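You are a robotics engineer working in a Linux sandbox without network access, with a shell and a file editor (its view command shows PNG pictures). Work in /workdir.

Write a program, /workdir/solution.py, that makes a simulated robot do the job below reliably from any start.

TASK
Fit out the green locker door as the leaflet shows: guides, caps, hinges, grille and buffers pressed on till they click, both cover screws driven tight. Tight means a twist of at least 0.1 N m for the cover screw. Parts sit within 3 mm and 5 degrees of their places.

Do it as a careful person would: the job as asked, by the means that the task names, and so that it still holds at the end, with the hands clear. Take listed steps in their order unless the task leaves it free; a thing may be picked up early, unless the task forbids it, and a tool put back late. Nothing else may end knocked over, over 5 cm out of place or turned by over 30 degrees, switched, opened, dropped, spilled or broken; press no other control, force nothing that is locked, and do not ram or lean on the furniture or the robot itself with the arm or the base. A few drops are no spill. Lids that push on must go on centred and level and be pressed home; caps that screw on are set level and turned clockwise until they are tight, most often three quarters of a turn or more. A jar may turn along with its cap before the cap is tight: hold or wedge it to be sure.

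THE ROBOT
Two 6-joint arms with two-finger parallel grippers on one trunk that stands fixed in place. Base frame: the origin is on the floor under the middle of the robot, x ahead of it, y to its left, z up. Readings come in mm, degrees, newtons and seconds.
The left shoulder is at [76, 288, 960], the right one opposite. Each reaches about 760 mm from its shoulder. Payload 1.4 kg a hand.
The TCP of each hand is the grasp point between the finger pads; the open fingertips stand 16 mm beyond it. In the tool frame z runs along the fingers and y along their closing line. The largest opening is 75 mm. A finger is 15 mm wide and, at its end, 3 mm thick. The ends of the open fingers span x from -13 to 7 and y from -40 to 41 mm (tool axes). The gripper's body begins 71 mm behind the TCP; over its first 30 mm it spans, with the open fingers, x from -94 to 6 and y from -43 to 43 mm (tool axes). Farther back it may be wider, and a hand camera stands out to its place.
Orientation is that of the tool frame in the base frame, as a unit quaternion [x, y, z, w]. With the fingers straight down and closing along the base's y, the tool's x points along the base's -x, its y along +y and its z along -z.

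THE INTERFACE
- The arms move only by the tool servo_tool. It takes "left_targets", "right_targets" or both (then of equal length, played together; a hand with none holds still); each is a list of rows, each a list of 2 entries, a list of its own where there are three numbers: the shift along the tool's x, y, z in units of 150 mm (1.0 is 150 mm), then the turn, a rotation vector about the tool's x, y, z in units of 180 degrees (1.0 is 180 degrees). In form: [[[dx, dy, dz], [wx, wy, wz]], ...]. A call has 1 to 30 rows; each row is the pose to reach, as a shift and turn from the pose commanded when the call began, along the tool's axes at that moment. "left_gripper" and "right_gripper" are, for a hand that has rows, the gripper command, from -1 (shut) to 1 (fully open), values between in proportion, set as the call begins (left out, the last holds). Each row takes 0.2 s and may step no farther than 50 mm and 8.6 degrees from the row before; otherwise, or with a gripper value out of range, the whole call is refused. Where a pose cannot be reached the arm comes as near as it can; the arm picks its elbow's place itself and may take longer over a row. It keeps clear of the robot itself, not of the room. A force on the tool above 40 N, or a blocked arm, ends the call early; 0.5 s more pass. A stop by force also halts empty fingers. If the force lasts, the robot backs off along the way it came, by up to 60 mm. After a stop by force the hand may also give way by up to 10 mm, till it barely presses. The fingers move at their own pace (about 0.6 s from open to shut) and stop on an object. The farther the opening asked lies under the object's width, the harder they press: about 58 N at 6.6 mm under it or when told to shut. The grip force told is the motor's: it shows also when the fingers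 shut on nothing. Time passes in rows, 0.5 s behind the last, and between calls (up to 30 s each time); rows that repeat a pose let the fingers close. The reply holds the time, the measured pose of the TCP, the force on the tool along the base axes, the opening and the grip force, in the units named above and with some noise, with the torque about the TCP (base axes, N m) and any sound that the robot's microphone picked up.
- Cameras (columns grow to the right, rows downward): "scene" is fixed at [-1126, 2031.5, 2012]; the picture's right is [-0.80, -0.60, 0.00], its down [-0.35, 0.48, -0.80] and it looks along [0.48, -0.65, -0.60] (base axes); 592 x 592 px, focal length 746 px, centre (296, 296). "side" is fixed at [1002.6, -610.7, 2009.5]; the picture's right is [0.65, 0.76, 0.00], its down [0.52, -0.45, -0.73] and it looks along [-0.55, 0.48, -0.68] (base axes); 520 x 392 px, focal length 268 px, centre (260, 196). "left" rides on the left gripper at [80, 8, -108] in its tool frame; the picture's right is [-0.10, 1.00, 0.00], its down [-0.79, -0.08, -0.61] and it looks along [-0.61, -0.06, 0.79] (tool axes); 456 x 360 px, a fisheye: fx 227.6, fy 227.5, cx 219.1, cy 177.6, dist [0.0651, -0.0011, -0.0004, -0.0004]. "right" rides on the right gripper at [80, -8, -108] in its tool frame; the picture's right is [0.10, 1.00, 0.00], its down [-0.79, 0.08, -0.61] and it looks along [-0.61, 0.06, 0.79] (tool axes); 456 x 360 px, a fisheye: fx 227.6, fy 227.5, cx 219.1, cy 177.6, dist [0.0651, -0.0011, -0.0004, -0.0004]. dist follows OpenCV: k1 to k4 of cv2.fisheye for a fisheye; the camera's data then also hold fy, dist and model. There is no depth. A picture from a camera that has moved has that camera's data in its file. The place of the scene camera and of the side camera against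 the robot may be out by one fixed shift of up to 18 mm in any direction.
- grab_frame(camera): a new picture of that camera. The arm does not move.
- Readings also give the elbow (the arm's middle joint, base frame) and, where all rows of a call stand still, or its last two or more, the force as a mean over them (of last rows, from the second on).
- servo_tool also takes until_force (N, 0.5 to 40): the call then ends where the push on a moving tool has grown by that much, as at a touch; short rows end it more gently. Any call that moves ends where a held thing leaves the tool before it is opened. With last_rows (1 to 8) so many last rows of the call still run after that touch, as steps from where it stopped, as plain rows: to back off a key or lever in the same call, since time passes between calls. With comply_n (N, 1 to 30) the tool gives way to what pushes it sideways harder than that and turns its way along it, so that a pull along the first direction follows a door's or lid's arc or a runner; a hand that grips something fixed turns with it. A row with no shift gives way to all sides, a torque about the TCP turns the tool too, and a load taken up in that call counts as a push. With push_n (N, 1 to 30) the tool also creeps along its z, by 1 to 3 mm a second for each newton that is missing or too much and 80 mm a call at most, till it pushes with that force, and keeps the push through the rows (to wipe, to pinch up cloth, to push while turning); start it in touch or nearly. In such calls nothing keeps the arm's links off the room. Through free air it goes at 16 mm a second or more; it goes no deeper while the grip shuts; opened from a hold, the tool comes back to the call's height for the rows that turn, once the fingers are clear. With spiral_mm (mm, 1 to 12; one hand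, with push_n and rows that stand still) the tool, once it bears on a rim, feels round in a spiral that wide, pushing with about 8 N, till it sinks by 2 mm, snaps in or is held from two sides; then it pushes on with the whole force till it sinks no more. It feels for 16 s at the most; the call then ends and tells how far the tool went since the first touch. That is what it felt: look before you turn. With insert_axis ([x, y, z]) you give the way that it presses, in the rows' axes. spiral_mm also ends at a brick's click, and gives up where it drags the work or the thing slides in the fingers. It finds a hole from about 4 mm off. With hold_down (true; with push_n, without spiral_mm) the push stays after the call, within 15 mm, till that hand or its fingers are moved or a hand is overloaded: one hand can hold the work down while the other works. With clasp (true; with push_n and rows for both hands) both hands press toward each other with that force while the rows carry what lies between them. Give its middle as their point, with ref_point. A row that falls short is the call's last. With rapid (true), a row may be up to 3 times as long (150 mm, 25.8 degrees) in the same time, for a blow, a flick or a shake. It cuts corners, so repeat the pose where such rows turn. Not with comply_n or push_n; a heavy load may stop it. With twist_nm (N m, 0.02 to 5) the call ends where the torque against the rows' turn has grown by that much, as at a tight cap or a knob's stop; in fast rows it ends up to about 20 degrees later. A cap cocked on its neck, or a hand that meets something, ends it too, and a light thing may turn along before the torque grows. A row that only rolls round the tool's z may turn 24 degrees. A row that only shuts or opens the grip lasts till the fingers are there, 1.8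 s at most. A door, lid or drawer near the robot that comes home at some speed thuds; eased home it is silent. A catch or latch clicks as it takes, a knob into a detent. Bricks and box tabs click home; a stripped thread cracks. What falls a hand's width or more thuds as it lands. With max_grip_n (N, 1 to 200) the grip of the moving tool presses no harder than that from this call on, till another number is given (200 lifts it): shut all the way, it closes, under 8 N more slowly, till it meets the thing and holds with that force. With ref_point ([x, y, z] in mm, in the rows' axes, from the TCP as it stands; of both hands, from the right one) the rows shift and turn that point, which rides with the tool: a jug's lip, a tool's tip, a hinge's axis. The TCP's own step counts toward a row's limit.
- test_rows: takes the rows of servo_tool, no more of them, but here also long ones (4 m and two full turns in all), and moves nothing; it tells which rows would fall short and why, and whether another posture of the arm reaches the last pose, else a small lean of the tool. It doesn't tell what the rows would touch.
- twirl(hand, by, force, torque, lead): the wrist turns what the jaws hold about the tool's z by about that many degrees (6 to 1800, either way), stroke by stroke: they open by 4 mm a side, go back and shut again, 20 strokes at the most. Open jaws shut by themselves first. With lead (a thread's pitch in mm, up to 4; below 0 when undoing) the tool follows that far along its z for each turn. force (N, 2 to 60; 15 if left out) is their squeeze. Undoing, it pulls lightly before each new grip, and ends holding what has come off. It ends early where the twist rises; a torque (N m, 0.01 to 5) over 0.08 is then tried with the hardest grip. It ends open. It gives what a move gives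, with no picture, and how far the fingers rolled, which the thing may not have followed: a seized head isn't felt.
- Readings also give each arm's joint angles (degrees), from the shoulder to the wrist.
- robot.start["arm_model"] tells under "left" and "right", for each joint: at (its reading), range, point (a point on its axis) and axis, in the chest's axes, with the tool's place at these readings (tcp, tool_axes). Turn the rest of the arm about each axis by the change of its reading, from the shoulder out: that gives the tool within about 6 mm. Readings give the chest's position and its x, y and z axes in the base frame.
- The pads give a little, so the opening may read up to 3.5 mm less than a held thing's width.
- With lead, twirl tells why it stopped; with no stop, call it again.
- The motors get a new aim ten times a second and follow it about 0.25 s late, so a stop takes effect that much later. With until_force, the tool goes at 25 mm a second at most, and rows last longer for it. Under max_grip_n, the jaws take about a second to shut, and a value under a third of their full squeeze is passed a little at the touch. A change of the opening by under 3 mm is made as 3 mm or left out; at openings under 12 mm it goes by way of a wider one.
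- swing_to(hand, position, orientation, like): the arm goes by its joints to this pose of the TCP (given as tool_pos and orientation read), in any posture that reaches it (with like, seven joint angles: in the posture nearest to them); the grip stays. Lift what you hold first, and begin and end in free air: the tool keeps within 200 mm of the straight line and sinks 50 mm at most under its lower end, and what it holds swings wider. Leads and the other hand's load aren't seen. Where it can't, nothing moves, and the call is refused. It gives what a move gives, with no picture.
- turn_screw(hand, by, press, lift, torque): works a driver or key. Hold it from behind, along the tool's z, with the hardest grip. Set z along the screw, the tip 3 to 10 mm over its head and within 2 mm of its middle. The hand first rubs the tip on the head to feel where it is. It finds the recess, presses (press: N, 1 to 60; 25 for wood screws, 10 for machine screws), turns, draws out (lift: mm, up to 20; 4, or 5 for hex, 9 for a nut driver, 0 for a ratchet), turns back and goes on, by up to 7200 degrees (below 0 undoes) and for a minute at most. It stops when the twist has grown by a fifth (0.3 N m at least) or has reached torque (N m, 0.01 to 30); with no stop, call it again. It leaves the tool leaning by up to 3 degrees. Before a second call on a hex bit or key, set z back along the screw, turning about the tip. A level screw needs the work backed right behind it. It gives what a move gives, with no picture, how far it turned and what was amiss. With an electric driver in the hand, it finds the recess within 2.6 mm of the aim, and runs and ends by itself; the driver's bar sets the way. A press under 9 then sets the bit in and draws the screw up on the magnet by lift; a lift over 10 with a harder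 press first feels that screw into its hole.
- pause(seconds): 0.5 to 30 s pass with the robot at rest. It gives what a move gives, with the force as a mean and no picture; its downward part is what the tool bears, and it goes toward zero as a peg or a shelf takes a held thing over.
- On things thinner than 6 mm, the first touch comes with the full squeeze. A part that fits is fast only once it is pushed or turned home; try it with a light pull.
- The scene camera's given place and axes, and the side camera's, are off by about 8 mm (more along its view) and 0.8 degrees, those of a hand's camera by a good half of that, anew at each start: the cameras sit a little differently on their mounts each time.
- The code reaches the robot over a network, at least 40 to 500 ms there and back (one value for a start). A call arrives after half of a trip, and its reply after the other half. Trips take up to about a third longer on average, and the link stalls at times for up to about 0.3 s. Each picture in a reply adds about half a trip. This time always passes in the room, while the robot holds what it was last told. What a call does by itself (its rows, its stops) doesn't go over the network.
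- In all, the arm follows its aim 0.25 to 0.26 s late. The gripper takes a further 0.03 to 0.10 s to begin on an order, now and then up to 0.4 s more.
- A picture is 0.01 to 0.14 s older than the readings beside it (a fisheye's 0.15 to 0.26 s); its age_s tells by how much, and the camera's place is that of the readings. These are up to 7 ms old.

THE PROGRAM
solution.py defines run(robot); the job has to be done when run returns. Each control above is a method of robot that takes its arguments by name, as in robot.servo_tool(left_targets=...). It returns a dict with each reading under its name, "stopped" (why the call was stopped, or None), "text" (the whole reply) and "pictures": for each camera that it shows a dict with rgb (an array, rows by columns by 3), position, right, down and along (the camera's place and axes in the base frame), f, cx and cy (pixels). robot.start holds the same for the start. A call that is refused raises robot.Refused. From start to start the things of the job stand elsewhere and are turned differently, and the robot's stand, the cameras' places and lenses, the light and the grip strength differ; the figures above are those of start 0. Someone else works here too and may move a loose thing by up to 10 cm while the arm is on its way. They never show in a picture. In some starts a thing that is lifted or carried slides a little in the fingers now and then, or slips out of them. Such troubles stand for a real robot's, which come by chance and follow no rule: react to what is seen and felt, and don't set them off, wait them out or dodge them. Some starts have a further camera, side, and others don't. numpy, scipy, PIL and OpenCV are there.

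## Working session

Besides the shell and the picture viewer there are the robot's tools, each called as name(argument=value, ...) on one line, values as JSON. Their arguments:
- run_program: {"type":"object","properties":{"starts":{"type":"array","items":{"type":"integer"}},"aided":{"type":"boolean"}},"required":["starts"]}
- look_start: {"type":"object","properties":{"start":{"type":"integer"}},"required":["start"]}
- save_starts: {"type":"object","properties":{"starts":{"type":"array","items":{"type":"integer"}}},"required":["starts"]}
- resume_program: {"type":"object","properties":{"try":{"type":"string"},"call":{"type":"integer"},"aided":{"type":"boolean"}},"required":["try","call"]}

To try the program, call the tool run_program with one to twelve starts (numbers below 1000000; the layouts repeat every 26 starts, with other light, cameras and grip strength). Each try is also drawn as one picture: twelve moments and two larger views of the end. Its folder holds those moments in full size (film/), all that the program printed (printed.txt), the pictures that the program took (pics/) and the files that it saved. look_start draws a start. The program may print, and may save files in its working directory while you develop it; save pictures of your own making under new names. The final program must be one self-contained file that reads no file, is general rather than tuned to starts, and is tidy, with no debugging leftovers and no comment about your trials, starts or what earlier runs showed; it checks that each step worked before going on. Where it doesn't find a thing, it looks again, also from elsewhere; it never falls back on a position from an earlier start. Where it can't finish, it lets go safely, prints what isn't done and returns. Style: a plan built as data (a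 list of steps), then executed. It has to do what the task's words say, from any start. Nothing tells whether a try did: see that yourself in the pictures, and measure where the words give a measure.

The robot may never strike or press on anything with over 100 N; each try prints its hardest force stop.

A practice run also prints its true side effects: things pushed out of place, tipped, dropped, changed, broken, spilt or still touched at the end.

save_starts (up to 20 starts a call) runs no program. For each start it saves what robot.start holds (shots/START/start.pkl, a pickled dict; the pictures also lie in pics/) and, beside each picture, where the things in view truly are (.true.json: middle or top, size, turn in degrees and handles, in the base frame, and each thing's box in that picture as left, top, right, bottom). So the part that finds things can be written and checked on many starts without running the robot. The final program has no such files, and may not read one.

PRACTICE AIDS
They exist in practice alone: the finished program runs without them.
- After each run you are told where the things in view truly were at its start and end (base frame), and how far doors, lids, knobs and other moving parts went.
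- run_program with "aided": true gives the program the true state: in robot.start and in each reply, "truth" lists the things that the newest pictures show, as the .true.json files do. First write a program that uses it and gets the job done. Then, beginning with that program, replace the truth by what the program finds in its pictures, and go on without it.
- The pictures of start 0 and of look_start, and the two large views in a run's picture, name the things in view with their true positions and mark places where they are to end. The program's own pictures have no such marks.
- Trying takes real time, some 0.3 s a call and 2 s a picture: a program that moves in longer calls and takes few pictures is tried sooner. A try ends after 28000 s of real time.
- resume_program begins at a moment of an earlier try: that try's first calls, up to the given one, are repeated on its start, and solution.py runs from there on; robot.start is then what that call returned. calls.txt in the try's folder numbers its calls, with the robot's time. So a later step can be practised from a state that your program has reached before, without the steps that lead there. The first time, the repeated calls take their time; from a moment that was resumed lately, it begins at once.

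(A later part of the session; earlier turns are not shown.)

```bash
cd /workdir; sed -n 520,1010p solution.py
```

```text
        return np.concatenate([plane * (np.sin(angle) / radius)[..., None], np.cos(angle)[..., None]], -1)

    def table(self, scale, fine):
        """Rays of fine x fine samples in each pixel of the picture shrunk by scale, with a rim around it."""
        if (scale, fine) not in self.tables:
            cols, rows = np.meshgrid(*[np.arange((n // scale + 2 * RIM) * fine) for n in self.size])
            stagger = (np.stack([rows % 2, 1 - cols % 2], -1) - 0.5) * 0.5 * (fine > 1)
            pixels = ((np.stack([cols, rows], -1) + 0.5 + stagger) / fine - RIM) * scale - 0.5
            self.tables[scale, fine] = np.moveaxis(self.rays(pixels), -1, 0).astype(np.float32).copy()
        return self.tables[scale, fine]


@functools.lru_cache
def blur_matrices(fine, blur):
    """Weights that take a tile's samples, and the borders between them, to its pixels."""
    places = (np.arange((TILE + 2 * RIM) * fine) + 0.5) / fine - RIM - 0.5
    weights = [np.exp(-0.5 * ((np.arange(TILE)[:, None] - at) / blur) ** 2) for at in (places, places[:-1] + 0.5 / fine)]
    return [(w / w.sum(1, keepdims=True)).astype(np.float32) for w in weights]


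@dataclass
class Marks:
    """Edges of a body found in a picture: each point shows at this distance along its direction."""
    points: np.ndarray
    directions: np.ndarray
    distances: np.ndarray
    spreads: np.ndarray

    def errors(self, lens, body_in_camera):
        pixels = lens.project(carry(body_in_camera, self.points))
        return ((pixels * self.directions).sum(1) - self.distances) / self.spreads


NO_MARKS = Marks(np.zeros((0, 3)), np.zeros((0, 2)), np.zeros(0), np.zeros(0))


class Drawing:
    """Bodies, as (model, pose in the camera's frame), ray-cast into a window of a picture."""

    def __init__(self, lens, bodies, window=None, scale=1, fine=1):
        self.lens, self.bodies, self.scale, self.fine = lens, bodies, scale, fine
        size = lens.size // scale
        low, high = (np.zeros(2), size) if window is None else np.asarray(window) / scale
        corner = np.clip(low // TILE, 0, size // TILE - 1).astype(int)
        self.low, self.tiles = corner * TILE, np.clip(np.ceil(high / TILE) - corner, 1, size // TILE - corner).astype(int)
        (u0, v0), (u1, v1) = self.low * fine, (self.low + self.tiles * TILE + 2 * RIM) * fine
        self.rays = lens.table(scale, fine)[:, v0:v1, u0:u1]
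        self.nearness = np.full(self.rays.shape[1:], 1e-5, np.float32)
        self.label = np.zeros(self.rays.shape[1:], np.int32)
        owners, groups, self.paints = [[-1]], [[0]], ["void"]
        for index, (model, pose) in enumerate(bodies):
            first = len(self.paints)
            if self.cast(model, pose, first):
                owners.append(np.full(len(model.paints), index))
                groups.append(model.groups + first)
                self.paints += model.paints
        self.owner, self.group = np.concatenate(owners), np.concatenate(groups)

    def cast(self, model, pose, first):
        pixels = self.lens.project(carry(pose, model.outline))
        samples = ((pixels + 0.5) / self.scale + RIM - self.low) * self.fine
        limit = self.label.shape[::-1]
        lows = np.clip(np.minimum.reduceat(samples, model.starts) - 2 * self.fine, 0, limit).astype(int)
        highs = np.clip(np.maximum.reduceat(samples, model.starts) + 2 * self.fine + 1, 0, limit).astype(int)
        shown = np.flatnonzero((highs > lows).all(1))
        eye = -pose[:3, :3].T @ pose[:3, 3]

        def crossing(piece, rays):
            """Inverse distances at which the rays enter and leave the piece's planes."""
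            gaps = piece.reach - piece.normals @ eye
            slopes = (piece.normals @ pose[:3, :3].T / np.where(gaps == 0, 1e-6, gaps)[:, None]).astype(np.float32)
            return slopes[gaps < 0] @ rays, slopes[gaps >= 0] @ rays, gaps < 0

        for index in shown:
            solid = model.solids[index]
            area = np.s_[lows[index, 1]:highs[index, 1], lows[index, 0]:highs[index, 0]]
            rays = self.rays[(slice(None), *area)].reshape(3, -1)
            enter, leave, front = crossing(solid, rays)
            if not front.any():
                continue
            near, far = enter.min(0), np.maximum(leave.max(0), self.nearness[area].ravel())
            hit = np.flatnonzero(near > far)
            near, far = near[hit], far[hit]
            label = model.labels[id(solid), id(solid)][front][enter[:, hit].argmin(0)]
            bores = [(hole, *crossing(hole, rays[:, hit])) for hole in solid.holes]
            for hole, enter, leave, front in bores + bores[-2::-1]:
                out = leave.max(0)
                inside = np.flatnonzero((near > out) & (near < enter.min(0, initial=np.inf)))
                near[inside] = out[inside]
                label[inside] = model.labels[id(solid), id(hole)][~front][leave[:, inside].argmax(0)]
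            keep = near > far
            where = np.divmod(hit[keep], highs[index, 0] - lows[index, 0])
            self.nearness[area][where], self.label[area][where] = near[keep], label[keep] + first
        return len(shown) > 0

    @property
    def area(self):
        """The pixels of the picture that are drawn."""
        return np.s_[self.low[1]:self.low[1] + self.tiles[1] * TILE, self.low[0]:self.low[0] + self.tiles[0] * TILE]

    def inner(self, samples):
        """An array of samples without its rim."""
        rim = RIM * self.fine
        return samples[rim:rim + self.tiles[1] * TILE * self.fine, rim:rim + self.tiles[0] * TILE * self.fine]

    def by_tile(self, values):
        return values.reshape(self.tiles[1], -1, self.tiles[0], len(values) // self.tiles[1]).mean((1, 3))

    def cut(self, array, chosen, shrink=(0, 0)):
        """The chosen tiles of an array of samples, with their rims."""
        side, step = (TILE + 2 * RIM) * self.fine, TILE * self.fine
        windows = np.lib.stride_tricks.sliding_window_view(array, (side - shrink[0], side - shrink[1]), (0, 1))
        return windows[chosen[0] * step, chosen[1] * step]

    def borders(self, members):
        """Where edges of these bodies run between neighbouring samples, across and down, and how near they are."""
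        owner, group = self.owner[self.label], self.group[self.label]
        wanted = np.zeros(len(self.bodies) + 1, bool)
        wanted[list(members)] = True
        slack = 1 + 4 * self.scale / self.fine / self.lens.focal[0]
        found = []
        for a, b in ((np.s_[:, :-1], np.s_[:, 1:]), (np.s_[:-1], np.s_[1:])):
            first, second = self.nearness[a], self.nearness[b]
            on_top = np.where(owner[a] > owner[b], first * slack > second, first > second * slack)
            mine = (group[a] != group[b]) & wanted[np.where(on_top, owner[a], owner[b])]
            found.append(mine * np.maximum(first, second))
        return found

    def paint(self, image, chosen, blur, loose=0.7):
        """Fit a colour to each face in each chosen tile. Gives what the edge finder and the scores need."""
        labels = self.cut(self.label, chosen)
        count = len(labels)
        present = np.flatnonzero(np.bincount(labels.ravel()))
        rank = np.zeros(present[-1] + 1, int)
        rank[present] = np.arange(len(present))
        keys = rank[labels] + len(present) * np.arange(count)[:, None, None]
        shares = np.bincount(keys.ravel(), minlength=count * len(present)).reshape(count, -1)
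        slots = min(SLOTS, (shares > 0).sum(1).max())
        order = np.argsort(-shares, 1)
        slot = np.minimum(np.argsort(order, 1), slots - 1).ravel()[keys]
        faces = order[:, :slots]
        soften = blur_matrices(self.fine, blur)[0]
        masks = (slot[:, None] == np.arange(slots)[:, None, None]).astype(np.float32)
        cover = (soften @ masks @ soften.T).reshape(count, slots, -1)
        windows = np.lib.stride_tricks.sliding_window_view(image, (TILE, TILE), (0, 1))
        seen = windows[self.low[1] + chosen[0] * TILE, self.low[0] + chosen[1] * TILE].reshape(count, 3, -1).swapaxes(1, 2)
        gram, sums = cover @ cover.swapaxes(1, 2), cover @ seen
        total = np.bincount((faces[:, :, None] * len(present) + faces[:, None]).ravel(), gram.ravel(), len(present) ** 2)
        total = total.reshape(len(present), -1) + 1e-3 * np.eye(len(present))
        for family, pull in ((self.group[present], 0.8), (np.array(self.paints)[present], 0.3)):
            same = family[:, None] == family
            total += pull * (np.eye(len(present)) - same / same.sum(1))
        pooled = np.zeros((len(present), 3))
        np.add.at(pooled, faces, sums)
        typical = np.linalg.solve(total, pooled)
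        solver = np.linalg.inv(gram + loose * np.eye(slots)).astype(np.float32)
        colours = solver @ (sums + loose * typical[faces]).astype(np.float32)
        return slot, present[faces], cover, solver, colours, seen - cover.swapaxes(1, 2) @ colours

    def misfit(self, image, chosen):
        """For each chosen tile, the log of what is left unexplained when every face takes its own colour."""
        return np.log((self.paint(image, chosen, 0.8)[-1] ** 2).mean((1, 2)) + 4)

    def marks(self, image, members, blur=0.75, most=400):
        """Where the edges of these bodies really lie, as points in the frame of the first of them."""
        across, down = self.borders(members)
        rim, step = RIM * self.fine, TILE * self.fine
        near = np.maximum(self.inner(across), self.inner(down))
        rows, cols = np.nonzero(near)
        tile = rows // step * self.tiles[0] + cols // step
        counts = np.bincount(tile, minlength=self.tiles.prod())
        picked = np.flatnonzero(counts >= 3 * self.fine)
        if not len(picked):
            return NO_MARKS
        picked = picked[np.argsort(-counts[picked] * (1 + picked * 0.618 % 1), kind="stable")[:most]]
        chosen = np.divmod(picked, self.tiles[0])
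        spots = self.rays[:, rows + rim, cols + rim] / near[rows, cols]
        spots = np.stack([np.bincount(tile, axis, len(counts))[picked] for axis in spots], 1) / counts[picked, None]

        slot, _, cover, solver, colours, error = self.paint(image, chosen, blur)
        drawn = np.moveaxis(colours[np.arange(len(picked))[:, None, None], slot], -1, 1)
        soften, between = blur_matrices(self.fine, blur)
        slopes = np.stack([soften @ (np.diff(drawn, axis=3) * (self.cut(across, chosen, (0, 1)) > 0)[:, None]) @ between.T,
                           between @ (np.diff(drawn, axis=2) * (self.cut(down, chosen, (1, 0)) > 0)[:, None]) @ soften.T], 1)
        slopes = -self.fine * slopes.reshape(len(picked), 6, -1)
        free = slopes - (slopes @ cover.swapaxes(1, 2)) @ solver @ cover
        slopes, free = slopes.reshape(len(picked), 2, -1), free.reshape(len(picked), 2, -1)
        error = error.swapaxes(1, 2).reshape(len(picked), -1)
        strength, directions = np.linalg.eigh((slopes @ free.swapaxes(1, 2)).astype(float))
        strength = np.maximum(strength, 1e-3)
        directions = directions.swapaxes(1, 2)
        shifts = (directions @ (slopes @ error[..., None]))[..., 0] / strength
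        noise = np.maximum((error ** 2).sum(1) - (strength * shifts ** 2).sum(1), 0) / error.shape[1] + 3
        spreads = np.sqrt(8 * noise[:, None] / np.maximum(strength - 0.08 * strength[:, 1:], 1e-3) + 0.15 ** 2)
        tiles, ways = np.nonzero(spreads < 1.0)
        directions, spots = directions[tiles, ways], spots[tiles]
        distances = (self.lens.project(spots) * directions).sum(1) + self.scale * np.clip(1.2 * shifts[tiles, ways], -2.5, 2.5)
        return Marks(carry(inverse(self.bodies[members[0]][1]), spots), directions, distances, self.scale * spreads[tiles, ways])


# ---------------------------------------------------------------- arm kinematics

JOINT_POINTS = np.array([[60, 0, 0], [80, 0, 0], [80, 0, 264], [325, 0, 324], [325, 0, 250], [325, 0, 250.0]])
JOINT_AXES = np.array([Z, Y, Y, Y, X, Z])
JOINT_LOW = np.array([-148, -88, -88, -178, -88, -118.0])
JOINT_HIGH = np.array([148, 118, 85, -2, 88, 118.0])
UPPER_ARM, FOREARM, WRIST = 264.0, np.hypot(245, 60), 74.0
# A straighter elbow than this may flip over, and then the force readings run wild.
LEAST_BEND = 10.0
ELBOW_STRAIGHT = -np.degrees(np.arctan2(245, 60))
# Balls around the hand's bulky places (centre in the tool's frame, radius), which have to stay ahead of the trunk.
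HAND_BALLS = np.array([(85, 0, -115, 18), (-44, 0, -166, 28), (-76, 28, -85, 20), (-76, -28, -85, 20)])
TRUNK = 173.0
DOWN = np.diag([-1.0, 1, -1])


def shoulder(hand):
    return np.array([0, 300.0 * SIDE[hand], 960])


def joint_angles(hand, reading):
    """The six joint angles of the model, from the seven that are read."""
    q, s = reading[f"{hand}_joint angles"], SIDE[hand]
    return np.array([-s * q[0], q[1], q[3] - 90, q[4] - 90, s * (q[5] - 90), s * q[6]])


def forward(hand, joints):
    """The tool's pose in the base frame, with a point on each joint's axis and its direction."""
    pose, points, axes = frame(shoulder(hand)), [], []
    for point, axis, angle in zip(JOINT_POINTS, JOINT_AXES, joints):
        points.append(carry(pose, point))
        axes.append(pose[:3, :3] @ axis)
        turn = rot(axis * angle)
        pose = pose @ frame(point - turn @ point, turn)
    return pose @ frame((281, 0, 83.7), DOWN), np.array(points), np.array(axes)


def solve(hand, poses, zero=(0,) * 6):
    """Joint angles for one or many tool poses, and how far inside the arm's range they lie (below 0: outside)."""
    turn = poses[..., :3, :3] @ DOWN
    wrist = poses[..., :3, 3] + poses[..., :3, :3] @ [-44, 0, -166.3] - shoulder(hand) - 60 * X
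    heading = np.arctan2(wrist[..., 1], wrist[..., 0])
    c, s = np.cos(heading)[..., None], np.sin(heading)[..., None]
    ahead, aside = c * turn[..., 0, :] + s * turn[..., 1, :], c * turn[..., 1, :] - s * turn[..., 0, :]
    pitch = np.arctan2(ahead[..., 2], turn[..., 2, 2])
    out = np.hypot(wrist[..., 0], wrist[..., 1]) - 20 + WRIST * np.sin(pitch)
    up = wrist[..., 2] + WRIST * np.cos(pitch)
    cosine = (out ** 2 + up ** 2 - UPPER_ARM ** 2 - FOREARM ** 2) / (2 * UPPER_ARM * FOREARM)
    straightest = np.cos(np.radians(LEAST_BEND + max(zero[2], -3)))
    bend = np.arccos(np.clip(cosine, -1, straightest))
    lift = np.arctan2(out, up) - np.arctan2(FOREARM * np.sin(bend), UPPER_ARM + FOREARM * np.cos(bend))
    elbow = bend + np.radians(ELBOW_STRAIGHT)
    joints = np.degrees(np.stack([heading, lift, elbow, pitch - lift - elbow, np.arcsin(np.clip(-aside[..., 2], -1, 1)),
                                  np.arctan2(aside[..., 0], aside[..., 1])], -1)) - zero
    stretch = (straightest - cosine) * UPPER_ARM * FOREARM / (UPPER_ARM + FOREARM) / 2
    ahead = (poses[..., 0, :3] @ HAND_BALLS[:, :3].T - HAND_BALLS[:, 3]).min(-1) + poses[..., 0, 3] - TRUNK
    return joints, np.min([np.minimum(joints - JOINT_LOW, JOINT_HIGH - joints).min(-1), stretch, ahead / 3], 0)


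def jacobian(tool, points, axes):
    return np.r_[np.radians(np.cross(axes, tool[:3, 3] - points)).T, axes.T]


def gravity_torques(tool, points, axes):
    """Rough torques (N m) of the arm's own weight at its joints."""
    masses = ((points[2], 1.2, 1), ((points[2] + points[3]) / 2, 1.0, 2), (points[3], 0.5, 2), (points[4], 0.5, 3),
              (carry(tool, (-44, 0, -110)), 1.0, 5))
    return sum(9.81e-3 * mass * (np.cross(place - points, -Z) * axes).sum(1) * (np.arange(6) <= link)
               for place, mass, link in masses)


def leaning(yaw, pitch):
    """The tool's orientation when it points down but for a lean by pitch toward the heading yaw."""
    return rot(yaw * Z) @ rot(-pitch * Y) @ DOWN


# ---------------------------------------------------------------- the arms

FRICTION = np.array([0.04, 0.25, 0.08, 0.45, 0.38, 0.5])
BACKLASH = np.array([0.16, 0.05, 0.03, 0.04, 0.08, 0.08])
STICKINESS = np.array([0.3, 0.6, 0.3, 2.5, 2.5, 0.8])
STIFFNESS = np.array([76, 76, 76, 3, 3, 3.0])
BEARING = (0.15, 0.3, 0.45, 0.6, 0.72, 0.84, 0.93, 1, 1, 1, 1, 0.75, 0.5, 0.25, 0, 0, 0)
JOINT_SCATTER = np.array([0.1, 0.05, 0.05, 0.08, 0.12, 0.12])
POSE_SCATTER = np.diag([0.4, 0.4, 0.4, 0.1, 0.1, 0.1]) ** 2
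ERROR_SPREADS = np.r_[1, 1.5, 1.5, 3, 2, 2.5, 2, 2, 3, 0.5, 0.7, 0.4, 15, 15, 15, 0.6, 1, 2, 0.04, 0.1, 0.3, 1, [0.4] * 6]
WIDEST = 75.0
TOUCH = 13.0
STRUT = unit((44, 0, 240))
LEVEL = np.array([1, 1, 0, 0, 0, 1])


class Trouble(Exception):
    """The job cannot go on."""


class Mishap(Trouble):
    """A move did not go as it should, and may be tried again."""


class Arm:
    """An arm with its hand. It learns from the hand's pictures where it truly stands in the kit's frame."""

    def __init__(self, robot, hand):
        self.robot, self.hand = robot, hand
        self.base = np.eye(4)
        self.errors, self.doubt = np.zeros(len(ERROR_SPREADS)), np.diag(ERROR_SPREADS ** 2)
        self.sightings = []
        self.drag, self.slack, self.residue = np.zeros(6), np.zeros(6), np.zeros(6)
        self.joints = joint_angles(hand, robot.start)
        self.read(robot.start)
        picture = robot.start["pictures"][hand]
        self.lens = Lens(picture)
        self.mount = inverse(self.read_pose) @ camera_pose(picture)
        self.cast = np.array([0, -0.06, 4.8], np.float32)
        self.load, self.parked, self.clicked = None, False, False

    def read(self, reply):
        self.reply = reply
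        self.gap = reply[f"{self.hand}_finger_gap"]
        self.force = np.array(reply[f"{self.hand}_contact_force"])
        self.read_pose = frame(reply[f"{self.hand}_tool_pos"],
                               Rotation.from_quat(reply[f"{self.hand}_orientation"]).as_matrix())
        joints = joint_angles(self.hand, reply)
        tool, points, axes = forward(self.hand, joints)
        slopes = jacobian(tool, points, axes)[:3]
        joints += slopes.T @ np.linalg.solve(slopes @ slopes.T + 0.5 * np.eye(3), self.read_pose[:3, 3] - tool[:3, 3])
        self.slack = np.clip(self.slack - (joints - self.joints), -BACKLASH, BACKLASH)
        self.residue = self.residue * np.exp(-np.abs(joints - self.joints).max() / 60)
        self.joints = joints

    def predict(self, joints, slack):
        """The true pose of the hand at these joint readings, and its slopes by the errors of the arm."""
        zero, mount, base, sag, play = np.split(self.errors, (6, 12, 18, 22))
        torques = gravity_torques(*forward(self.hand, joints))
        tool, points, axes = forward(self.hand, joints + zero + np.r_[0, sag, 0] * torques + (1 + play) * slack)
        stand = nudged(self.base, base, carry(self.base, shoulder(self.hand)))
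        pose = stand @ tool @ frame(mount[:3], mount[3:])
        slopes = jacobian(pose, carry(stand, points), axes @ stand[:3, :3].T)
        return pose, np.c_[slopes, lever(np.zeros(3), pose[:3, :3]), lever(pose[:3, 3] - carry(stand, shoulder(self.hand))),
                           (slopes * torques)[:, 1:5], slopes * slack]

    @property
    def pose(self):
        return nudged(self.predict(self.joints, self.slack)[0], self.residue)

    def uncertainty(self):
        slopes = self.predict(self.joints, self.slack)[1]
        return slopes @ self.doubt @ slopes.T + scatter(slopes)

    def learn(self, pose, information):
        """Take in a pose of the hand that a picture gave, with what the picture alone says about it."""
        slopes = self.predict(self.joints, self.slack)[1]
        weight = np.linalg.inv(np.eye(6) + information @ scatter(slopes)) @ information
        pull = np.linalg.solve(self.uncertainty(), offset(pose, self.pose))
        measured = nudged(pose, np.linalg.solve(information + 1e-2 * np.eye(6), pull))
        self.sightings = self.sightings[:16] + self.sightings[16:][-30:] + [(self.joints, self.slack, measured, weight)]
        for _ in range(3 if len(self.sightings) < 4 else 1):
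            total, push = np.diag(ERROR_SPREADS ** -2.0), -self.errors / ERROR_SPREADS ** 2
            for joints, slack, seen, trust in self.sightings:
                expected, slopes = self.predict(joints, slack)
                miss = offset(seen, expected)
                trust = trust / (1 + miss @ trust @ miss / 40 * (len(self.sightings) >= 4))
                total, push = total + slopes.T @ trust @ slopes, push + slopes.T @ trust @ miss
            self.doubt = np.linalg.inv(total)
            self.errors = self.errors + self.doubt @ push
        expected, slopes = self.predict(self.joints, self.slack)
        loose = JOINT_SCATTER ** 2 * (slopes[:, :6].T @ np.linalg.solve(scatter(slopes), offset(pose, expected)))
        self.slack = np.clip(self.slack + loose, -BACKLASH, BACKLASH)
        self.residue = offset(pose, self.predict(self.joints, self.slack)[0])

    def forget(self, joints):
        self.sightings = [sighting for sighting in self.sightings if sighting[0] is not joints]

    def outward(self, spot):
        """The level way from the arm's upright axis to a spot."""
        return (spot - carry(self.base, shoulder(self.hand) + 60 * X) - self.errors[12:15]) * (1, 1, 0)

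    def reach(self, poses):
        """Joint readings for these true poses, roughly, and how far inside the arm's range they lie."""
        zero, mount, base, sag, _ = np.split(self.errors, (6, 12, 18, 22))
        stand = nudged(self.base, base, carry(self.base, shoulder(self.hand)))
        return solve(self.hand, inverse(stand) @ poses @ inverse(frame(mount[:3], mount[3:])),
                     zero + np.r_[0, sag, 0] * [0, 13, 6.5, 0.5, 0, 0])

    def joints_for(self, pose):
        """The joint readings that bring the hand from where it is to this true pose."""
        aim = pose
        for _ in range(2):
            joints = self.reach(aim)[0]
            aim = nudged(aim, offset(pose, nudged(self.predict(joints, self.slack)[0], self.residue)))
        joints = self.reach(aim)[0]
        slack = np.clip(self.slack - (joints - self.joints) * 2, -BACKLASH, BACKLASH)
        return joints - (slack - self.slack) * (1 + self.errors[22:])

    def call(self, rows, opening=None, **options):
        """Move through these poses, given from the present one. False if a push or a twist was stopped."""
        if opening is not None:
            options[f"{self.hand}_gripper"] = float(np.clip(2 * opening / WIDEST - 1, -1, 1))
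        rows = [[(row[:3, 3] / 150).tolist(), (rotvec(row) / 180).tolist()] for row in rows]
        try:
            self.read(self.robot.servo_tool(**{f"{self.hand}_targets": rows}, **options))
        except self.robot.Refused as refusal:
            raise Mishap(str(refusal)) from refusal
        self.parked, self.clicked = False, self.clicked or "snap" in self.reply["text"].partition("heard:")[2]
        if self.reply["stopped"] and not options.keys() & {"twist_nm", "push_n"}:
            raise Mishap(self.reply["stopped"])
        return not self.reply["stopped"]

    def follow(self, path, still=1, **options):
        """Go through these joint readings, one to a row, leading each joint by its friction."""
        for first in range(0, len(path), 24):
            aim, last, rows = forward(self.hand, self.joints + FRICTION * self.drag)[0], self.joints, [np.eye(4)]
            for joints in path[first:first + 24]:
                self.drag, last = np.clip(self.drag + (joints - last) / 0.08, -1, 1), joints
                rows.append(inverse(aim) @ forward(self.hand, joints + FRICTION * self.drag)[0])
            steps = [blend(a, b, k / n) for a, b in itertools.pairwise(rows)
                     for n in [rows_between(a, b, 49, 8.4)] for k in range(1, n + 1)]
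            steps += steps[-1:] * still * (first + 24 >= len(path))
            if not self.call(steps[:30], **options):
                return False
        return True

    def glide(self, pose, speed=60, **options):
        """Go along a straight line to a true pose, at about this many mm a second."""
        start = self.pose
        shares = eased(rows_between(start, pose, speed / 5, min(5, speed / 15)))
        return self.follow([self.joints_for(blend(start, pose, share)) for share in shares], **options)

    def rise(self, shift):
        """Get clear of what was touched. The arm's springs may take up much of the first move."""
        goal = shifted(self.pose, shift)
        for _ in range(3):
            if offset(goal, self.pose)[2] > 6:
                self.glide(goal, 40, still=3)

    def swing(self, *stops, **options):
        """Go by the joints through these readings."""
        path = []
        for start, end in itertools.pairwise((self.joints, *stops)):
            poses = [forward(self.hand, joints)[0] for joints in np.linspace(start, end, 9)]
            rows = max(rows_between(a, b, 38 / 8, 6.5 / 8) for a, b in itertools.pairwise(poses))
            path += [start + (end - start) * share for share in eased(rows)]
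        return self.follow(path, **options)

    def creep(self, aim, shift=(0, 0, 0), span=40):
        """Take one small step: on by this shift, and part of the way to the aim that the last step missed.

        The sticky wrist joints are spared, unless a miss in heading matters for a load of this span."""
        weights = np.r_[1, 1, 1, 0.7, 0.7, np.radians(span)]
        slopes = self.predict(self.joints, self.slack)[1][:, :6] * weights[:, None]
        step = 0.7 * np.linalg.solve(slopes.T @ slopes + np.diag(STICKINESS ** 2), slopes.T @ (weights * offset(aim, self.pose)))
        step += self.reach(shifted(aim, shift))[0] - self.reach(aim)[0]
        step -= (np.clip(self.slack - 2 * step, -BACKLASH, BACKLASH) - self.slack) * (1 + self.errors[22:])
        step[2] = max(step[2], min(0, ELBOW_STRAIGHT + LEAST_BEND - 1 - self.joints[2]))
        self.drag = np.clip(self.drag + step / FRICTION, -1, 1)
        row = inverse(forward(self.hand, self.joints)[0]) @ forward(self.hand, self.joints + step)[0]
        count = rows_between(np.eye(4), row, 6, 3)
        self.call([blend(np.eye(4), row, (k + 1) / count) for k in range(count)])

    def ease_to(self, aim, span=40, up=Z):
        """Come down on a pose in small steps, each of which corrects the last. Gives the height at which it ends."""
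        height = offset(self.pose, aim)[:3] @ up
        for above, below in itertools.pairwise(np.linspace(height, 0, int(abs(height) / 1.6) + 2)):
            if self.force[2] < TOUCH:
                self.creep(shifted(aim, above * up), (below - above) * up, span)
        for _ in range(3):
            if self.force[2] < TOUCH and np.linalg.norm(offset(self.pose, aim)[:3] * (1, 1, 0.6)) > 0.9:
                self.creep(aim, span=span)
        return offset(self.pose, aim)[2]

    def wait(self, rows=1, **options):
        return self.call([np.eye(4)] * rows, **options)

    def downward(self, force):
        """The options that make a move press straight down with this force."""
        return {"push_n": float(force), "insert_axis": (-self.pose[2, :3]).tolist()}

    def push(self, force, rows=8, **options):
        return self.wait(rows, **self.downward(min(force, 33 * np.cos(np.radians(strut(self.pose))))), **options)

    def bear(self, force, point):
        """Press straight down at a point of the tool's frame, and let up again.

        Each joint's spring is wound up by its own share of the load, so that the soft wrist neither gives way nor slides."""
        tool, points, axes = forward(self.hand, self.joints)
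        wound = -force * jacobian(tool @ frame(point), points, axes)[2] / STIFFNESS
        with contextlib.suppress(Mishap):
            self.call([inverse(tool) @ forward(self.hand, self.joints + share * wound)[0] for share in BEARING])

    def wipe(self, goal):
```

```bash
cd /workdir; cat src/80_plan.py; cat src/76_fitting.py | sed -n 1,330p
```

```text
# ---------------------------------------------------------------- the job

@dataclass(frozen=True)
class Step:
    """A part goes to a place on the door, perhaps into a frame, onto another part or over others.

    It is pushed with some force, and may be set down with a lean where the arms are short."""
    name: str
    place: tuple = ()
    heading: float = 0
    push: float = 6
    clicks: bool = False
    lean: float = 0
    framed: bool = False
    on: str | None = None
    over: tuple = ()
    action: str = "fit"

    @property
    def seat(self):
        return frame(np.add(self.place, FLOOR * Z), self.heading * Z)

    @property
    def pressed_in_hand(self):
        return self.clicks and self.name not in PRESS_POINTS

    def goals(self):
        """The poses in which the part may be let go, each with a cost."""
        corners, goals = KINDS[self.name].model.corners, [(self.seat, 0)]
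        for lean in np.arange(4, self.lean + 1, 4):
            pose = self.seat @ frame(turn=-lean * Y)
            goals.append((shifted(pose, (FLOOR - carry(pose, corners)[:, 2].min()) * Z), 0.2 + lean * 0.04))
        return goals


PLAN = [
    Step("far parts", action="gather"),
    Step("lock case", (LOCK, 0, 0)),
    Step("follower", (LOCK, 0, 0)),
    Step("barrel", (LOCK, 22, 0)),
    Step("dead bolt", (LOCK, -26, 4.2)),
    Step("rod guide", (LOCK - 15, 135, 0), push=20, clicks=True),
    Step("rod guide", (LOCK + 15, -135, 0), push=20, clicks=True),
    Step("latch rod", (LOCK - 15, 0, 14), on="follower"),
    Step("latch rod", (LOCK + 15, 0, 14), heading=180, on="follower"),
    Step("follower", action="square"),
    Step("lock cover", (LOCK, 0, 0.6), over=("barrel", "dead bolt", "latch rod")),
    Step("cover screw", (LOCK, 68, 25.6), push=3),
    Step("cover screw", (LOCK, -68, 25.6), push=3),
    Step("cover screw", (LOCK, 68, 25.6), action="drive"),
    Step("cover screw", (LOCK, -68, 25.6), action="drive"),
    Step("grille", (76, 0, 0), push=22, clicks=True, lean=40, framed=True),
    Step("hinge", (75.7, 108, 0), push=20, clicks=True),
    Step("hinge", (75.7, -108, 0), push=20, clicks=True),
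    Step("stiffener", (22, 0, 0), lean=16),
    Step("push cap", (22, 141.8, 2), push=18, clicks=True),
    Step("push cap", (22, -141.8, 2), push=18, clicks=True),
    Step("buffer", (-92, 103, 0), push=18, clicks=True),
    Step("buffer", (-92, -103, 0), push=18, clicks=True),
]


def run(robot):
    fitter, left = Fitter(robot), list(PLAN)
    try:
        fitter.persist(fitter.survey)
        while left:
            fitter.persist(getattr(fitter, left[0].action), left[0])
            left.pop(0)
    except Exception as trouble:
        print(f"Stopped: {trouble}. Not done:", ", ".join(f"{step.action} {step.name}" for step in left))
    fitter.finish()


# ---------------------------------------------------------------- fitting parts

MOVES = 50
# Where fingertips may press on a part, and how far apart.
PRESS_POINTS = {"grille": ((0, 0, 16.2), 26), "hinge": ((-2, 0, 2.5), 0), "stiffener": ((0, 0, 15.7), 14)}
FINGERTIP = np.array([(x, y, 16.7) for x in (-5.5, 6.3) for y in (-2.6, 2.6)])
SQUARE, SCREW_HEAD, THREAD = 8, 10.5, 6
COVER_TOP = FLOOR + 33.6
TWIST = 0.17
# The tries at a seat: how the aim is shifted along the camera's line of sight, and whether the hand then feels around.
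PECKS = [(0, False), (0, False), (1, True), (-1, False), (0, True), (1.8, False), (-1.8, False)]


def height(arm, seat):
    """How far the load is above where it would be in the seat."""
    log("  height", offset(arm.pose @ arm.load.pose, seat))  #DBG
    return carry(arm.pose @ arm.load.pose - seat, arm.load.part.kind.feet)[:, 2].max()


def riding(seat, host):
    """A seat on a part that can turn in its own, moved along with that part."""
    return shifted(seat, (carry(host.pose @ inverse(host.seat), seat[:3, 3]) - seat[:3, 3]) * (1, 1, 0))


class Fitter(Handler):
    """Carries out the steps of the job."""

    def named(self, name):
        return next(part for part in self.parts if part.kind.name == name)

    def routes(self, step, part, shunned=None, highest=FLOOR):
        return Routes(part.kind, step.goals(), self.arms, Room(self.bodies(part), shunned), highest, step.pressed_in_hand)

    def gather(self, _):
        """Bring far parts nearer, while the empty door lets the hands reach out low over it."""
        for part in [part for part in self.parts if part.kind.pinches and remoteness(self.arms, part.centre) > 10]:
            step = next(step for step in PLAN if step.name == part.kind.name)
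            with contextlib.suppress(Trouble):
                self.work(step, part, self.routes(step, part, highest=0), aside=True)

    def fit(self, step):
        """Bring the loose part for which that is easiest to the step's place, and see that it sits there."""
        self.review(step)
        loose = [part for part in self.parts if part.kind.name == step.name and not part.fitted] or [self.search(step.name)]
        offers = [(part, self.routes(step, part)) for part in loose]
        self.work(step, *min(offers, key=lambda offer: offer[1].best_pick(offer[0].pose)[0]))

    def work(self, step, part, routes=None, aside=False):
        """Take the next move that the part's state calls for, till it is fitted, or only set aside on the board."""
        routes, presses = routes or self.routes(step, part), 0
        shunned = routes.room.shunned
        for _ in range(MOVES):
            holder, self.attempt = next((arm for arm in self.arms if arm.load), None), None
            near = (14, 20) if presses < 4 else (2.3, 3.5)
            try:
                if holder and aside:
                    return self.lay_down(holder, routes.room, routes.any_place(holder))
                if holder and step.over and self.shaken:
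                    self.lay_down(holder, routes.room, routes.any_place(holder))
                    self.review(step)
                elif holder:
                    self.deliver(holder, step, routes)
                elif not part.sure:
                    part = self.search(step.name, part)
                elif step.name in PRESS_POINTS and within(part.kind.apart(part.pose, step.seat), *near):
                    presses += 1
                    if not (step.framed and presses == 2 and self.edge_in(part, step, routes.room)):
                        self.press(part, step, shunned, presses > 2)
                else:
                    presses = 0
                    self.fetch(part, routes)
            except Mishap:
                log("  MISHAP", sys.exception())  #DBG
                self.back_off()
                if self.attempt is not None:
                    shunned.append(self.attempt)
                    routes = self.routes(step, part, shunned, routes.highest)
            if part.fitted:
                return None
        raise Trouble(f"the {step.name} does not go home")

    def review(self, step):
        """If something has fallen, look at the parts that this step shuts in, and fit those again that it has knocked out."""
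        if step.over and self.shaken:
            for part in [part for part in self.parts if part.kind.name in step.over]:
                for view in self.look_at(part.centre, []):
                    self.inspect(view.arm, part, part.step)
                if not part.fitted:
                    self.work(part.step, part)
            self.square(self.named("follower").step)
            self.shaken = False

    def fetch(self, part, routes):
        """Take a part in the hold that its best route starts with, or else in any way that gets it out, or else shove it."""
        cost, hold, tool = routes.best_pick(part.pose)
        log(" fetch %.1f" % cost, part.centre, describe(routes, hold, tool))  #DBG
        if np.isfinite(cost) and routes.room.wariness(tool) < 1.5:
            arm, grip = divmod(hold, len(routes.grips.poses))
            part.pose = tool @ inverse(routes.grips.poses[grip])
            return self.take(self.arms[arm], part, tool, routes.grips.widths[grip], hold)
        grips = rough_grips(part, self.arms, routes.room)
        if not grips or grips[0][0] > 2.2:
            grips += [grip for side in BOTH for grip in rough_grips(part, self.arms, routes.room, 2.7 * side)]
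            grips.sort(key=first)
        log(" rough", [round(each[0], 1) for each in grips[:3]])  #DBG
        handy = grips and grips[0][0] < 2.2 + 2 * (len(routes.room.shunned) % 3 == 2)
        pushes = [] if handy else shoves(part, self.arms, routes.room, easing_shifts(part, self.arms, routes.room))
        if pushes:
            log(" shove %.1f" % pushes[0][0], pushes[0][1].hand, pushes[0][2][:3, 2], *pushes[0][3:])  #DBG
            self.shove(pushes[0][1], part, *pushes[0][2:])
            return routes.room.shunned.append(self.attempt)
        if not grips:
            raise Trouble(f"no hand can take the {part.kind.name}")
        _, arm, tool, gap = grips[0]
        return self.take(arm, part, tool, gap - 6)

    def deliver(self, arm, step, routes):
        """Bring the load to its place, or lay it down where it can be taken in a better way."""
        pose, goal = (None, None) if arm.load.hold is None else routes.best_place(arm.load.hold)
        log(" deliver", goal, None if pose is None else pose[:3, 3])  #DBG
        if goal is None:
            self.lay_down(arm, routes.room, routes.any_place(arm) if pose is None else pose)
        else:
            self.insert(arm, step, routes.room, pose, goal > 0)

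    def insert(self, arm, step, room, seat, leans):
        """Lower the load into its seat, aiming anew while it stands on the rim, and let go. A leaning one is not pressed."""
        part, load, aim = arm.load.part, arm.load, seat
        rim = part.kind.filling[:, 2].min() - room.tight.clearance(carry(seat, part.kind.filling))
        back = unit(seat[:3, 2] * (1, 1, 0)) if leans and step.framed else 0 * Z
        for tries, (peck, feeling) in enumerate(PECKS):
            view, aim = self.hover(arm, room, aim if step.on else seat, rim + (7 if tries else 10))
            if step.on:
                aim = riding(seat, self.track(self.named(step.on), [view]))
            ray, self.attempt = unit(view.camera[:3, 3] - aim[:3, 3]), aim @ inverse(load.pose)
            shift = (rim - 0.7) * Z + peck * unit(ray * (1, 1, 0)) * 0.6 / max(ray[2], 0.35) - 1.5 * back
            arm.ease_to(shifted(self.attempt, shift), np.clip(part.kind.model.radius, 25, 120))
            if back.any():
                arm.ease_to(shifted(self.attempt, shift * (1, 1, 0)))
                arm.creep(arm.pose, 3.5 * back)
            else:
                arm.push(min(step.push, 5), 10)
                self.press_home(arm, step, aim, rim, feeling and strut(arm.pose) < 35, leans)
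                arm.push(1, 4)
            if arm.clicked or self.is_down(arm, step, aim, rim):
                self.release(arm)
                return self.inspect(arm, part, step)
        load.hold, part.seen_close = None, False
        raise Mishap(f"the {step.name} did not find its seat")

    def press_home(self, arm, step, seat, rim, feeling, leans):
        """Push on a load that is not yet home, and feel around for the seat if that is wanted."""
        def short():
            return not arm.clicked and (step.clicks or height(arm, seat) > 1.5)

        def entered():
            return height(arm, seat) < rim - 3 or (step.clicks and rim < 6)

        if short() and feeling and not entered():
            arm.push(8, 10, spiral_mm=8)
        if short() and entered() and not leans:
            centre = carry(arm.load.pose, arm.load.part.kind.centre)
            if step.clicks:
                arm.bear(step.push, centre)
            else:
                arm.push(9)
            if short() and feeling:
                arm.push(8, 10, spiral_mm=4)
            if short() and step.clicks and height(arm, seat) < 2.5:
                arm.bear(step.push + 5, centre)

    def is_down(self, arm, step, seat, rim):
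        """Look whether the load is down in its seat, and has not only turned in the fingers.

        If it stands on the rim, that tells how low it hangs, which a picture along the camera's ray does not."""
        view, kind = self.look(arm), arm.load.part.kind
        above, pose = height(arm, seat), arm.pose @ arm.load.pose
        if step.clicks and abs(above) < 3.3:
            self.find_load(view)
            miss = kind.apart(arm.pose @ arm.load.pose, seat)
            return within(miss, 4, 7) and not (step.framed and miss[0] < -2.5)
        if not step.clicks and above < max(3.3, 0.45 * rim):
            return np.hypot(*kind.apart(pose, seat)[:2]) < 7
        if abs(rim - above) < rim / (2 if step.clicks else 5):
            ray = unit(view.camera[:3, 3] - carry(pose, kind.centre))
            arm.load.pose = inverse(arm.pose) @ shifted(pose, 0.8 * (rim - above) * ray)
        return False

    def track(self, host, views):
        """Find how far a part has turned in its seat, and take along those that are hooked on it."""
        loads = [(arm.load.part.kind.model, arm.pose @ arm.load.pose) for arm in self.arms if arm.load]
        play = np.array([0.2, 0.2, 0.02, 0.02, 0.02, 5])
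        for scales in ((), (4, 2), (2, 1), (1, 1)):
            others = FURNITURE + self.bodies(host) + loads
            host.pose = fit_body(host.kind.model, host.pose, views, lambda _: others, play, scales)
            for part in self.parts:
                if part.host is host:
                    part.pose = riding(part.seat, host)
        log("  host", offset(host.pose, host.seat))  #DBG
        [show(self, view, host, "host") for view in views]  #DBG
        return host

    def inspect(self, arm, part, step):
        """Look at a part that has been let go at its place, and note whether it sits there."""
        kind, views, clicked = part.kind, [self.look(arm)], arm.clicked and step.clicks
        seat = min((step.seat @ turn for turn in kind.symmetry), key=lambda pose: np.linalg.norm(offset(pose, part.pose)[3:]))
        part.step, part.seat, part.host, released = step, seat, step.on and self.named(step.on), part.pose
        if part.host:
            seat = riding(seat, self.track(part.host, views))
        views += [view for eye in carry(seat, kind.eyes) for view in self.look_at(eye, [])]
        starts = [shifted(seat, 4 * Z), released, *kind.twins(released)[:not clicked]]
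        starts += [shifted(seat, (x, 0, 3)) for x in (-6, 6) if step.framed and not clicked]
        starts += [nudged(seat, np.r_[0, 0, 0, 3 * unit(np.cross(Z, eye - carry(seat, kind.centre)))], eye)
                   for eye in carry(seat, kind.eyes)]
        starts += [shifted(seat, (0, y, 0)) for y in (-8, 8) if len(kind.eyes)]
        for _ in range(3):
            evidence = [self.evidence(view, part) for view in views]
            home = refined(kind, seat, evidence, (2, 1, 1), False, 0.12)
            free = ranked(refined(kind, pose, evidence, (4, 2, 2, 1, 1), False, 0.6) for pose in starts)[0]
            miss, astray = kind.apart(home.pose, seat), kind.apart(free.pose, seat)
            unrivalled = within(astray, 2, 3.5) or free.score < (1.15 if np.hypot(*astray[:2]) < 4.5 else 1.03) * home.score + 3
            sits = home.sharpness > 0.3 and home.score > 2.5 and within(miss, 2, 3.5) and unrivalled
            sits = sits or (clicked and (home.sharpness > 0.5 or len(views) > 2 and free.sharpness < home.sharpness + 0.5))
            log("  inspect", sits, arm.clicked, home.info, miss, free.info, kind.apart(free.pose, seat))  #DBG
            show(self, views[-1], home if sits else free, "ok" if sits else "bad")  #DBG
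            if sits or len(views) > 2:
                break
            views += self.look_at(carry(seat, kind.centre), views)
        part.pose, part.host = (nudged(seat, miss * LEVEL), part.host) if sits else (free.pose, None)
        part.sure, part.fitted, part.level = sits or free.sharpness > 0.5, sits and (clicked or not step.clicks), False

    def square(self, step):
        """Take the follower by its square and turn it back, if hooking the rods on has turned it."""
        part = self.named(step.name)
        for _ in range(5):
            views = self.look_at(part.centre, [])
            views += self.look_at(part.centre, views)
            turn = offset(part.seat, self.track(part, views).pose) * (0, 0, 0, 0, 0, 1)
            if abs(turn[5]) < 2:
                return
            room = Room(self.bodies(part))
            holds, widths = holds_at(part.kind, [part.pose], self.arms, room, 10), grips_of(part.kind).widths
            holds = holds.only(widths[holds.holds % len(widths)] == SQUARE)
            if not len(holds.costs):
                break
            arm, tool = self.arms[holds.holds[holds.costs.argmin()] // len(widths)], squared(holds.tools[holds.costs.argmin()])
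            self.travel(arm, shifted(tool, HOVER * Z), SQUARE + 8)
            self.look(arm)
            arm.glide(shifted(tool, 7 * Z), 40)
            arm.ease_to(tool)
            with self.pinching(arm, SQUARE, SQUARE + 8):
                arm.glide(nudged(arm.pose, turn, part.centre), 20, still=2)
            part.pose = nudged(part.pose, turn)
            arm.glide(shifted(arm.pose, HOVER * Z), 40)
        raise Trouble("the follower stays turned")

    def fingertips_on(self, part, room):
        """The arm, the pose and the opening with which its fingertips best press on a part."""
        (point, spread), offers = PRESS_POINTS[part.kind.name], []
        for opening in {spread, 0}:
            leans = np.array(list(itertools.product(range(-90, 91, 10), range(0, 54, 3), (0,) if opening else range(-36, 37, 9))))
            tools = np.array([frame(turn=rot(heading * Z) @ rot(roll * X) @ leaning(0, pitch)) for heading, pitch, roll in leans])
            tips = carry(tools, FINGERTIP)
            lowest = np.exp(-5 * (tips - tips.min(1, keepdims=True))[..., 2:])
            spot = carry(part.pose, point)
            tools[:, :3, 3] = spot - (tips * lowest).sum(1) / lowest.sum(1)
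            sagged = np.array([nudged(tool, np.r_[-3 * Z, 10 * np.cross(-Z, tool[:3, :3] @ STRUT)], spot) for tool in tools])
            spare = np.minimum(room.for_rest(tools, opening), room.for_rest(sagged, opening))
            costs = 2 * np.array([reach_cost(arm, tools) for arm in self.arms]) + np.abs(leans) @ (1 / 300, 1 / 300, 1 / 150)
            costs += 0.6 * (strut(tools) / 45) ** 2 + ramp(spare, 8, -2) + 0.3 * (opening < spread) + room.wariness(tools)
            berths = [room.tight, room.exact.grown(3), room.loose]
            costs += 0.4 * sum(tips < -3 for tips in room.for_tips(tools, opening, reliefs=berths))
            costs[:, (room.for_tips(tools, opening, reliefs=[room.close])[0] < -3) | (spare < -2)] = np.inf
            hand, best = np.unravel_index(costs.argmin(), costs.shape)
            log("  fingertips %.1f" % costs.min(), "%.0f" % self.arms[hand].reach(tools[best])[1], hand, opening, leans[best], "strut %.0f spare %.0f" % (strut(tools[best]), spare[best]))  #DBG
            offers.append((costs.min(), self.arms[hand], tools[best], opening))
        if np.isinf(min(offers, key=first)[0]):
            raise Mishap(f"no fingertip reaches the {part.kind.name}")
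        return min(offers, key=first)[1:]

    def edge_in(self, part, step, room):
        """Shove a part that rests on the wall of its frame in by its edge. False if that is not called for or cannot be done."""
        miss = part.kind.apart(step.seat, part.pose)[:3] * (1, 1, 0)
        pushes = shoves(part, self.arms, room, [(1, miss + unit(miss))]) if np.linalg.norm(miss) > 3 else []
        pushes = [push for push in pushes if not push[-1]]
        if pushes:
            log(" edge in %.1f" % pushes[0][0], pushes[0][1].hand, pushes[0][2][:3, 2], *pushes[0][3:])  #DBG
            self.shove(pushes[0][1], part, *pushes[0][2:])
            self.inspect(pushes[0][1], part, step)
        return bool(pushes)

    def press(self, part, step, shunned, feeling):
        """Slide a part that lies on its seat into line with the fingertips, and press it home if it was nearly in line."""
        arm, tool, opening = self.fingertips_on(part, Room(self.bodies(), shunned))
        grip = inverse(part.pose) @ tool
        self.travel(arm, shifted(tool, HOVER * Z), opening)
        part.pose = refined(part.kind, part.pose, [self.evidence(self.look(arm), part)], (2, 1, 1), False, 0.15).pose
        arm.glide(shifted(part.pose @ grip, 9 * Z), 40)
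        arm.ease_to(shifted(part.pose @ grip, Z))
        arm.clicked, miss = False, part.kind.apart(step.seat, part.pose) * LEVEL
        log("  press", part.kind.apart(step.seat, part.pose))  #DBG
        if not within(part.kind.apart(step.seat, part.pose), 2.3, 3.5):
            if step.framed and angle_between(part.pose[:3, 2], Z) > 3.5 and not feeling:
                miss[:2] += 2.5 * unit(part.pose[:2, 2])
            goal = nudged(arm.pose, 1.1 * miss, part.centre)
            arm.push(2, 6)
            arm.wipe(goal)
            part.pose = nudged(part.pose, miss / 2, part.centre)
            if feeling and not (arm.clicked or step.framed) and strut(arm.pose) < 35:
                arm.push(8, 10, spiral_mm=3)
        if within(miss, 2.5, 4) and not arm.clicked:
            shunned.append(tool)
            arm.bear(step.push + 2 + 5 * feeling, carry(inverse(grip), PRESS_POINTS[step.name][0]))
        part.fitted = arm.clicked
        arm.rise(HOVER * Z)
        self.inspect(arm, part, step)

    def stroke(self, place):
        """The arm and its poses for the longest clockwise stroke with the fingertips on a screw's head."""
        headings, offers = np.arange(150, -151, -7.5), []
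        for arm, lean in itertools.product(self.arms, range(0, 36, 5)):
            pad = leaning(0, lean) @ np.array([(0.4 + min(lean, 15) / 5, 0, 15), (6.3, 0, 16.7)]).T
            tool = frame((-pad[0, 0], 0, COVER_TOP + 1.4 - pad[2, 1]), leaning(0, lean))
            tools = np.array([frame(np.multiply(place, (1, 1, 0)), heading * Z) @ tool for heading in headings])
            runs = [list(run) for fine, run in itertools.groupby(range(len(tools)), (arm.reach(tools)[1] > 4).__getitem__) if fine]
            for run in runs:
                spare = max(0, len(run) - 25) // 2
                offers.append((min(len(run), 25) - lean * 0.4, arm, tools[run[spare:len(run) - spare]]))
```

```bash
cd /workdir; sed -n 330,460p src/76_fitting.py; grep -h -E "twist|drive|stroke" runs/052_start248/trace.txt | tail -5 | cut -c1-200; ls runs/052_start248 | head -30; cat runs/052_start248/printed.txt | tail -5
```

```text
                offers.append((min(len(run), 25) - lean * 0.4, arm, tools[run[spare:len(run) - spare]]))
        if not offers:
            raise Trouble("no hand reaches a cover screw")
        return max(offers, key=first)[1:]

    def drive(self, step):
        """Turn a screw in between the fingertips, stroke by stroke, till two strokes in a row meet the twist."""
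        screw = min((part for part in self.parts if part.seat is not None),
                    key=lambda part: np.linalg.norm(part.seat[:3, 3] - step.seat[:3, 3]))
        arm, tools = self.stroke(step.place)
        self.travel(arm, shifted(tools[0], 16 * Z), 22)
        if self.head_height(arm, screw) is None and not screw.sure:
            self.work(step, self.search(step.name, screw))
            raise Mishap("a cover screw was out of its hole")
        turned, stops = 0, 0
        while stops < 2:
            if turned > 400 * THREAD + 1000:
                raise Mishap("a cover screw does not get tight")
            arm.ease_to(tools[0])
            arm.push(1.5, 4)
            screw.sure = False
            with self.pinching(arm, SCREW_HEAD, 22):
                screw.sure = True
                free = arm.follow([arm.joints_for(tool) for tool in tools[1:]], twist_nm=TWIST)
                done = int(np.argmin([np.linalg.norm(offset(tool, arm.pose)[3:]) for tool in tools]))
            turned, stops = turned + max(7.5 * done, 30), 0 if free else 1 + stops * (done < 5)
            log("  stroke", turned, stops, offset(arm.pose, tools[done]))  #DBG
            if stops < 2:
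                arm.follow([arm.joints_for(shifted(tool, 2.5 * Z)) for tool in tools[done::-1]], still=3)
                if turned % 900 < 7.5 * len(tools):
                    self.look(arm)
        self.withdraw(arm, 22)
        if self.head_height(arm, screw) != 0 and turned < 330 * THREAD:
            raise Mishap("a cover screw is stuck before it is home")

    def head_height(self, arm, screw):
        """Look how much of a screw's thread is still out. None if the screw is not seen in its hole."""
        evidence = [self.evidence(self.look(arm), screw)]
        heads = {height: judged(screw.kind, shifted(screw.seat, (height - THREAD) * Z), evidence)
                 for height in range(0, THREAD + 1, 2)}
        height = max(heads, key=lambda height: heads[height].score)
        log("  heads", *[head.info for head in heads.values()])  #DBG
        show(self, evidence[0].view, heads[height], "screw")  #DBG
        screw.pose = heads[height].pose
        return height if heads[height].score > 2 else None

    def finish(self):
        """Lay down what is still held, and take the hands away."""
        for arm in self.arms:
            with contextlib.suppress(Trouble, ValueError):
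                if arm.load:
                    part, arm.load.hold = arm.load.part, None
                    routes = Routes(part.kind, [(part.pose, 0)], self.arms, Room(self.bodies()))
                    self.lay_down(arm, routes.room, routes.any_place(arm))
        for arm in self.arms:
            with contextlib.suppress(Trouble):
                self.park(arm)
  stroke 2062.5 0 [ 2.4  0.4  0.4  0.1 -0.2 -1.8]
2187.0 r 24 {'twist_nm': 0.17} [-53.9 -67.5  54. ] F [-9.4 -0.6 -2.2] Mz -0.25 gap 9.2 59.2 stopped in row 23 (right hand): the torque grew by the amount asked; the commanded pose is now the measured 
  stroke 2227.5 1 [ 0.8  1.  -0.4  0.3 -0.5  3.1]
2204.2 r 25 {'twist_nm': 0.17} [-54.5 -66.7  54.3] F [6.7 2.6 1.8] Mz -0.32 gap 9.2 58.8 stopped in row 6 (right hand): the torque grew by the amount asked; the commanded pose is now the measured one 
  stroke 2257.5 2 [-0.6  0.6 -0.2  0.3  0.6 -1.3]
calls.txt
film
film.png
o
pics
printed.txt
solution.py
state00.pkl
state01.pkl
state02.pkl
state03.pkl
state04.pkl
state05.pkl
state06.pkl
state07.pkl
state08.pkl
state09.pkl
state10.pkl
state11.pkl
state12.pkl
state13.pkl
state14.pkl
state15.pkl
state16.pkl
state17.pkl
state18.pkl
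state19.pkl
state20.pkl
state21.pkl
state22.pkl
failed: []
```

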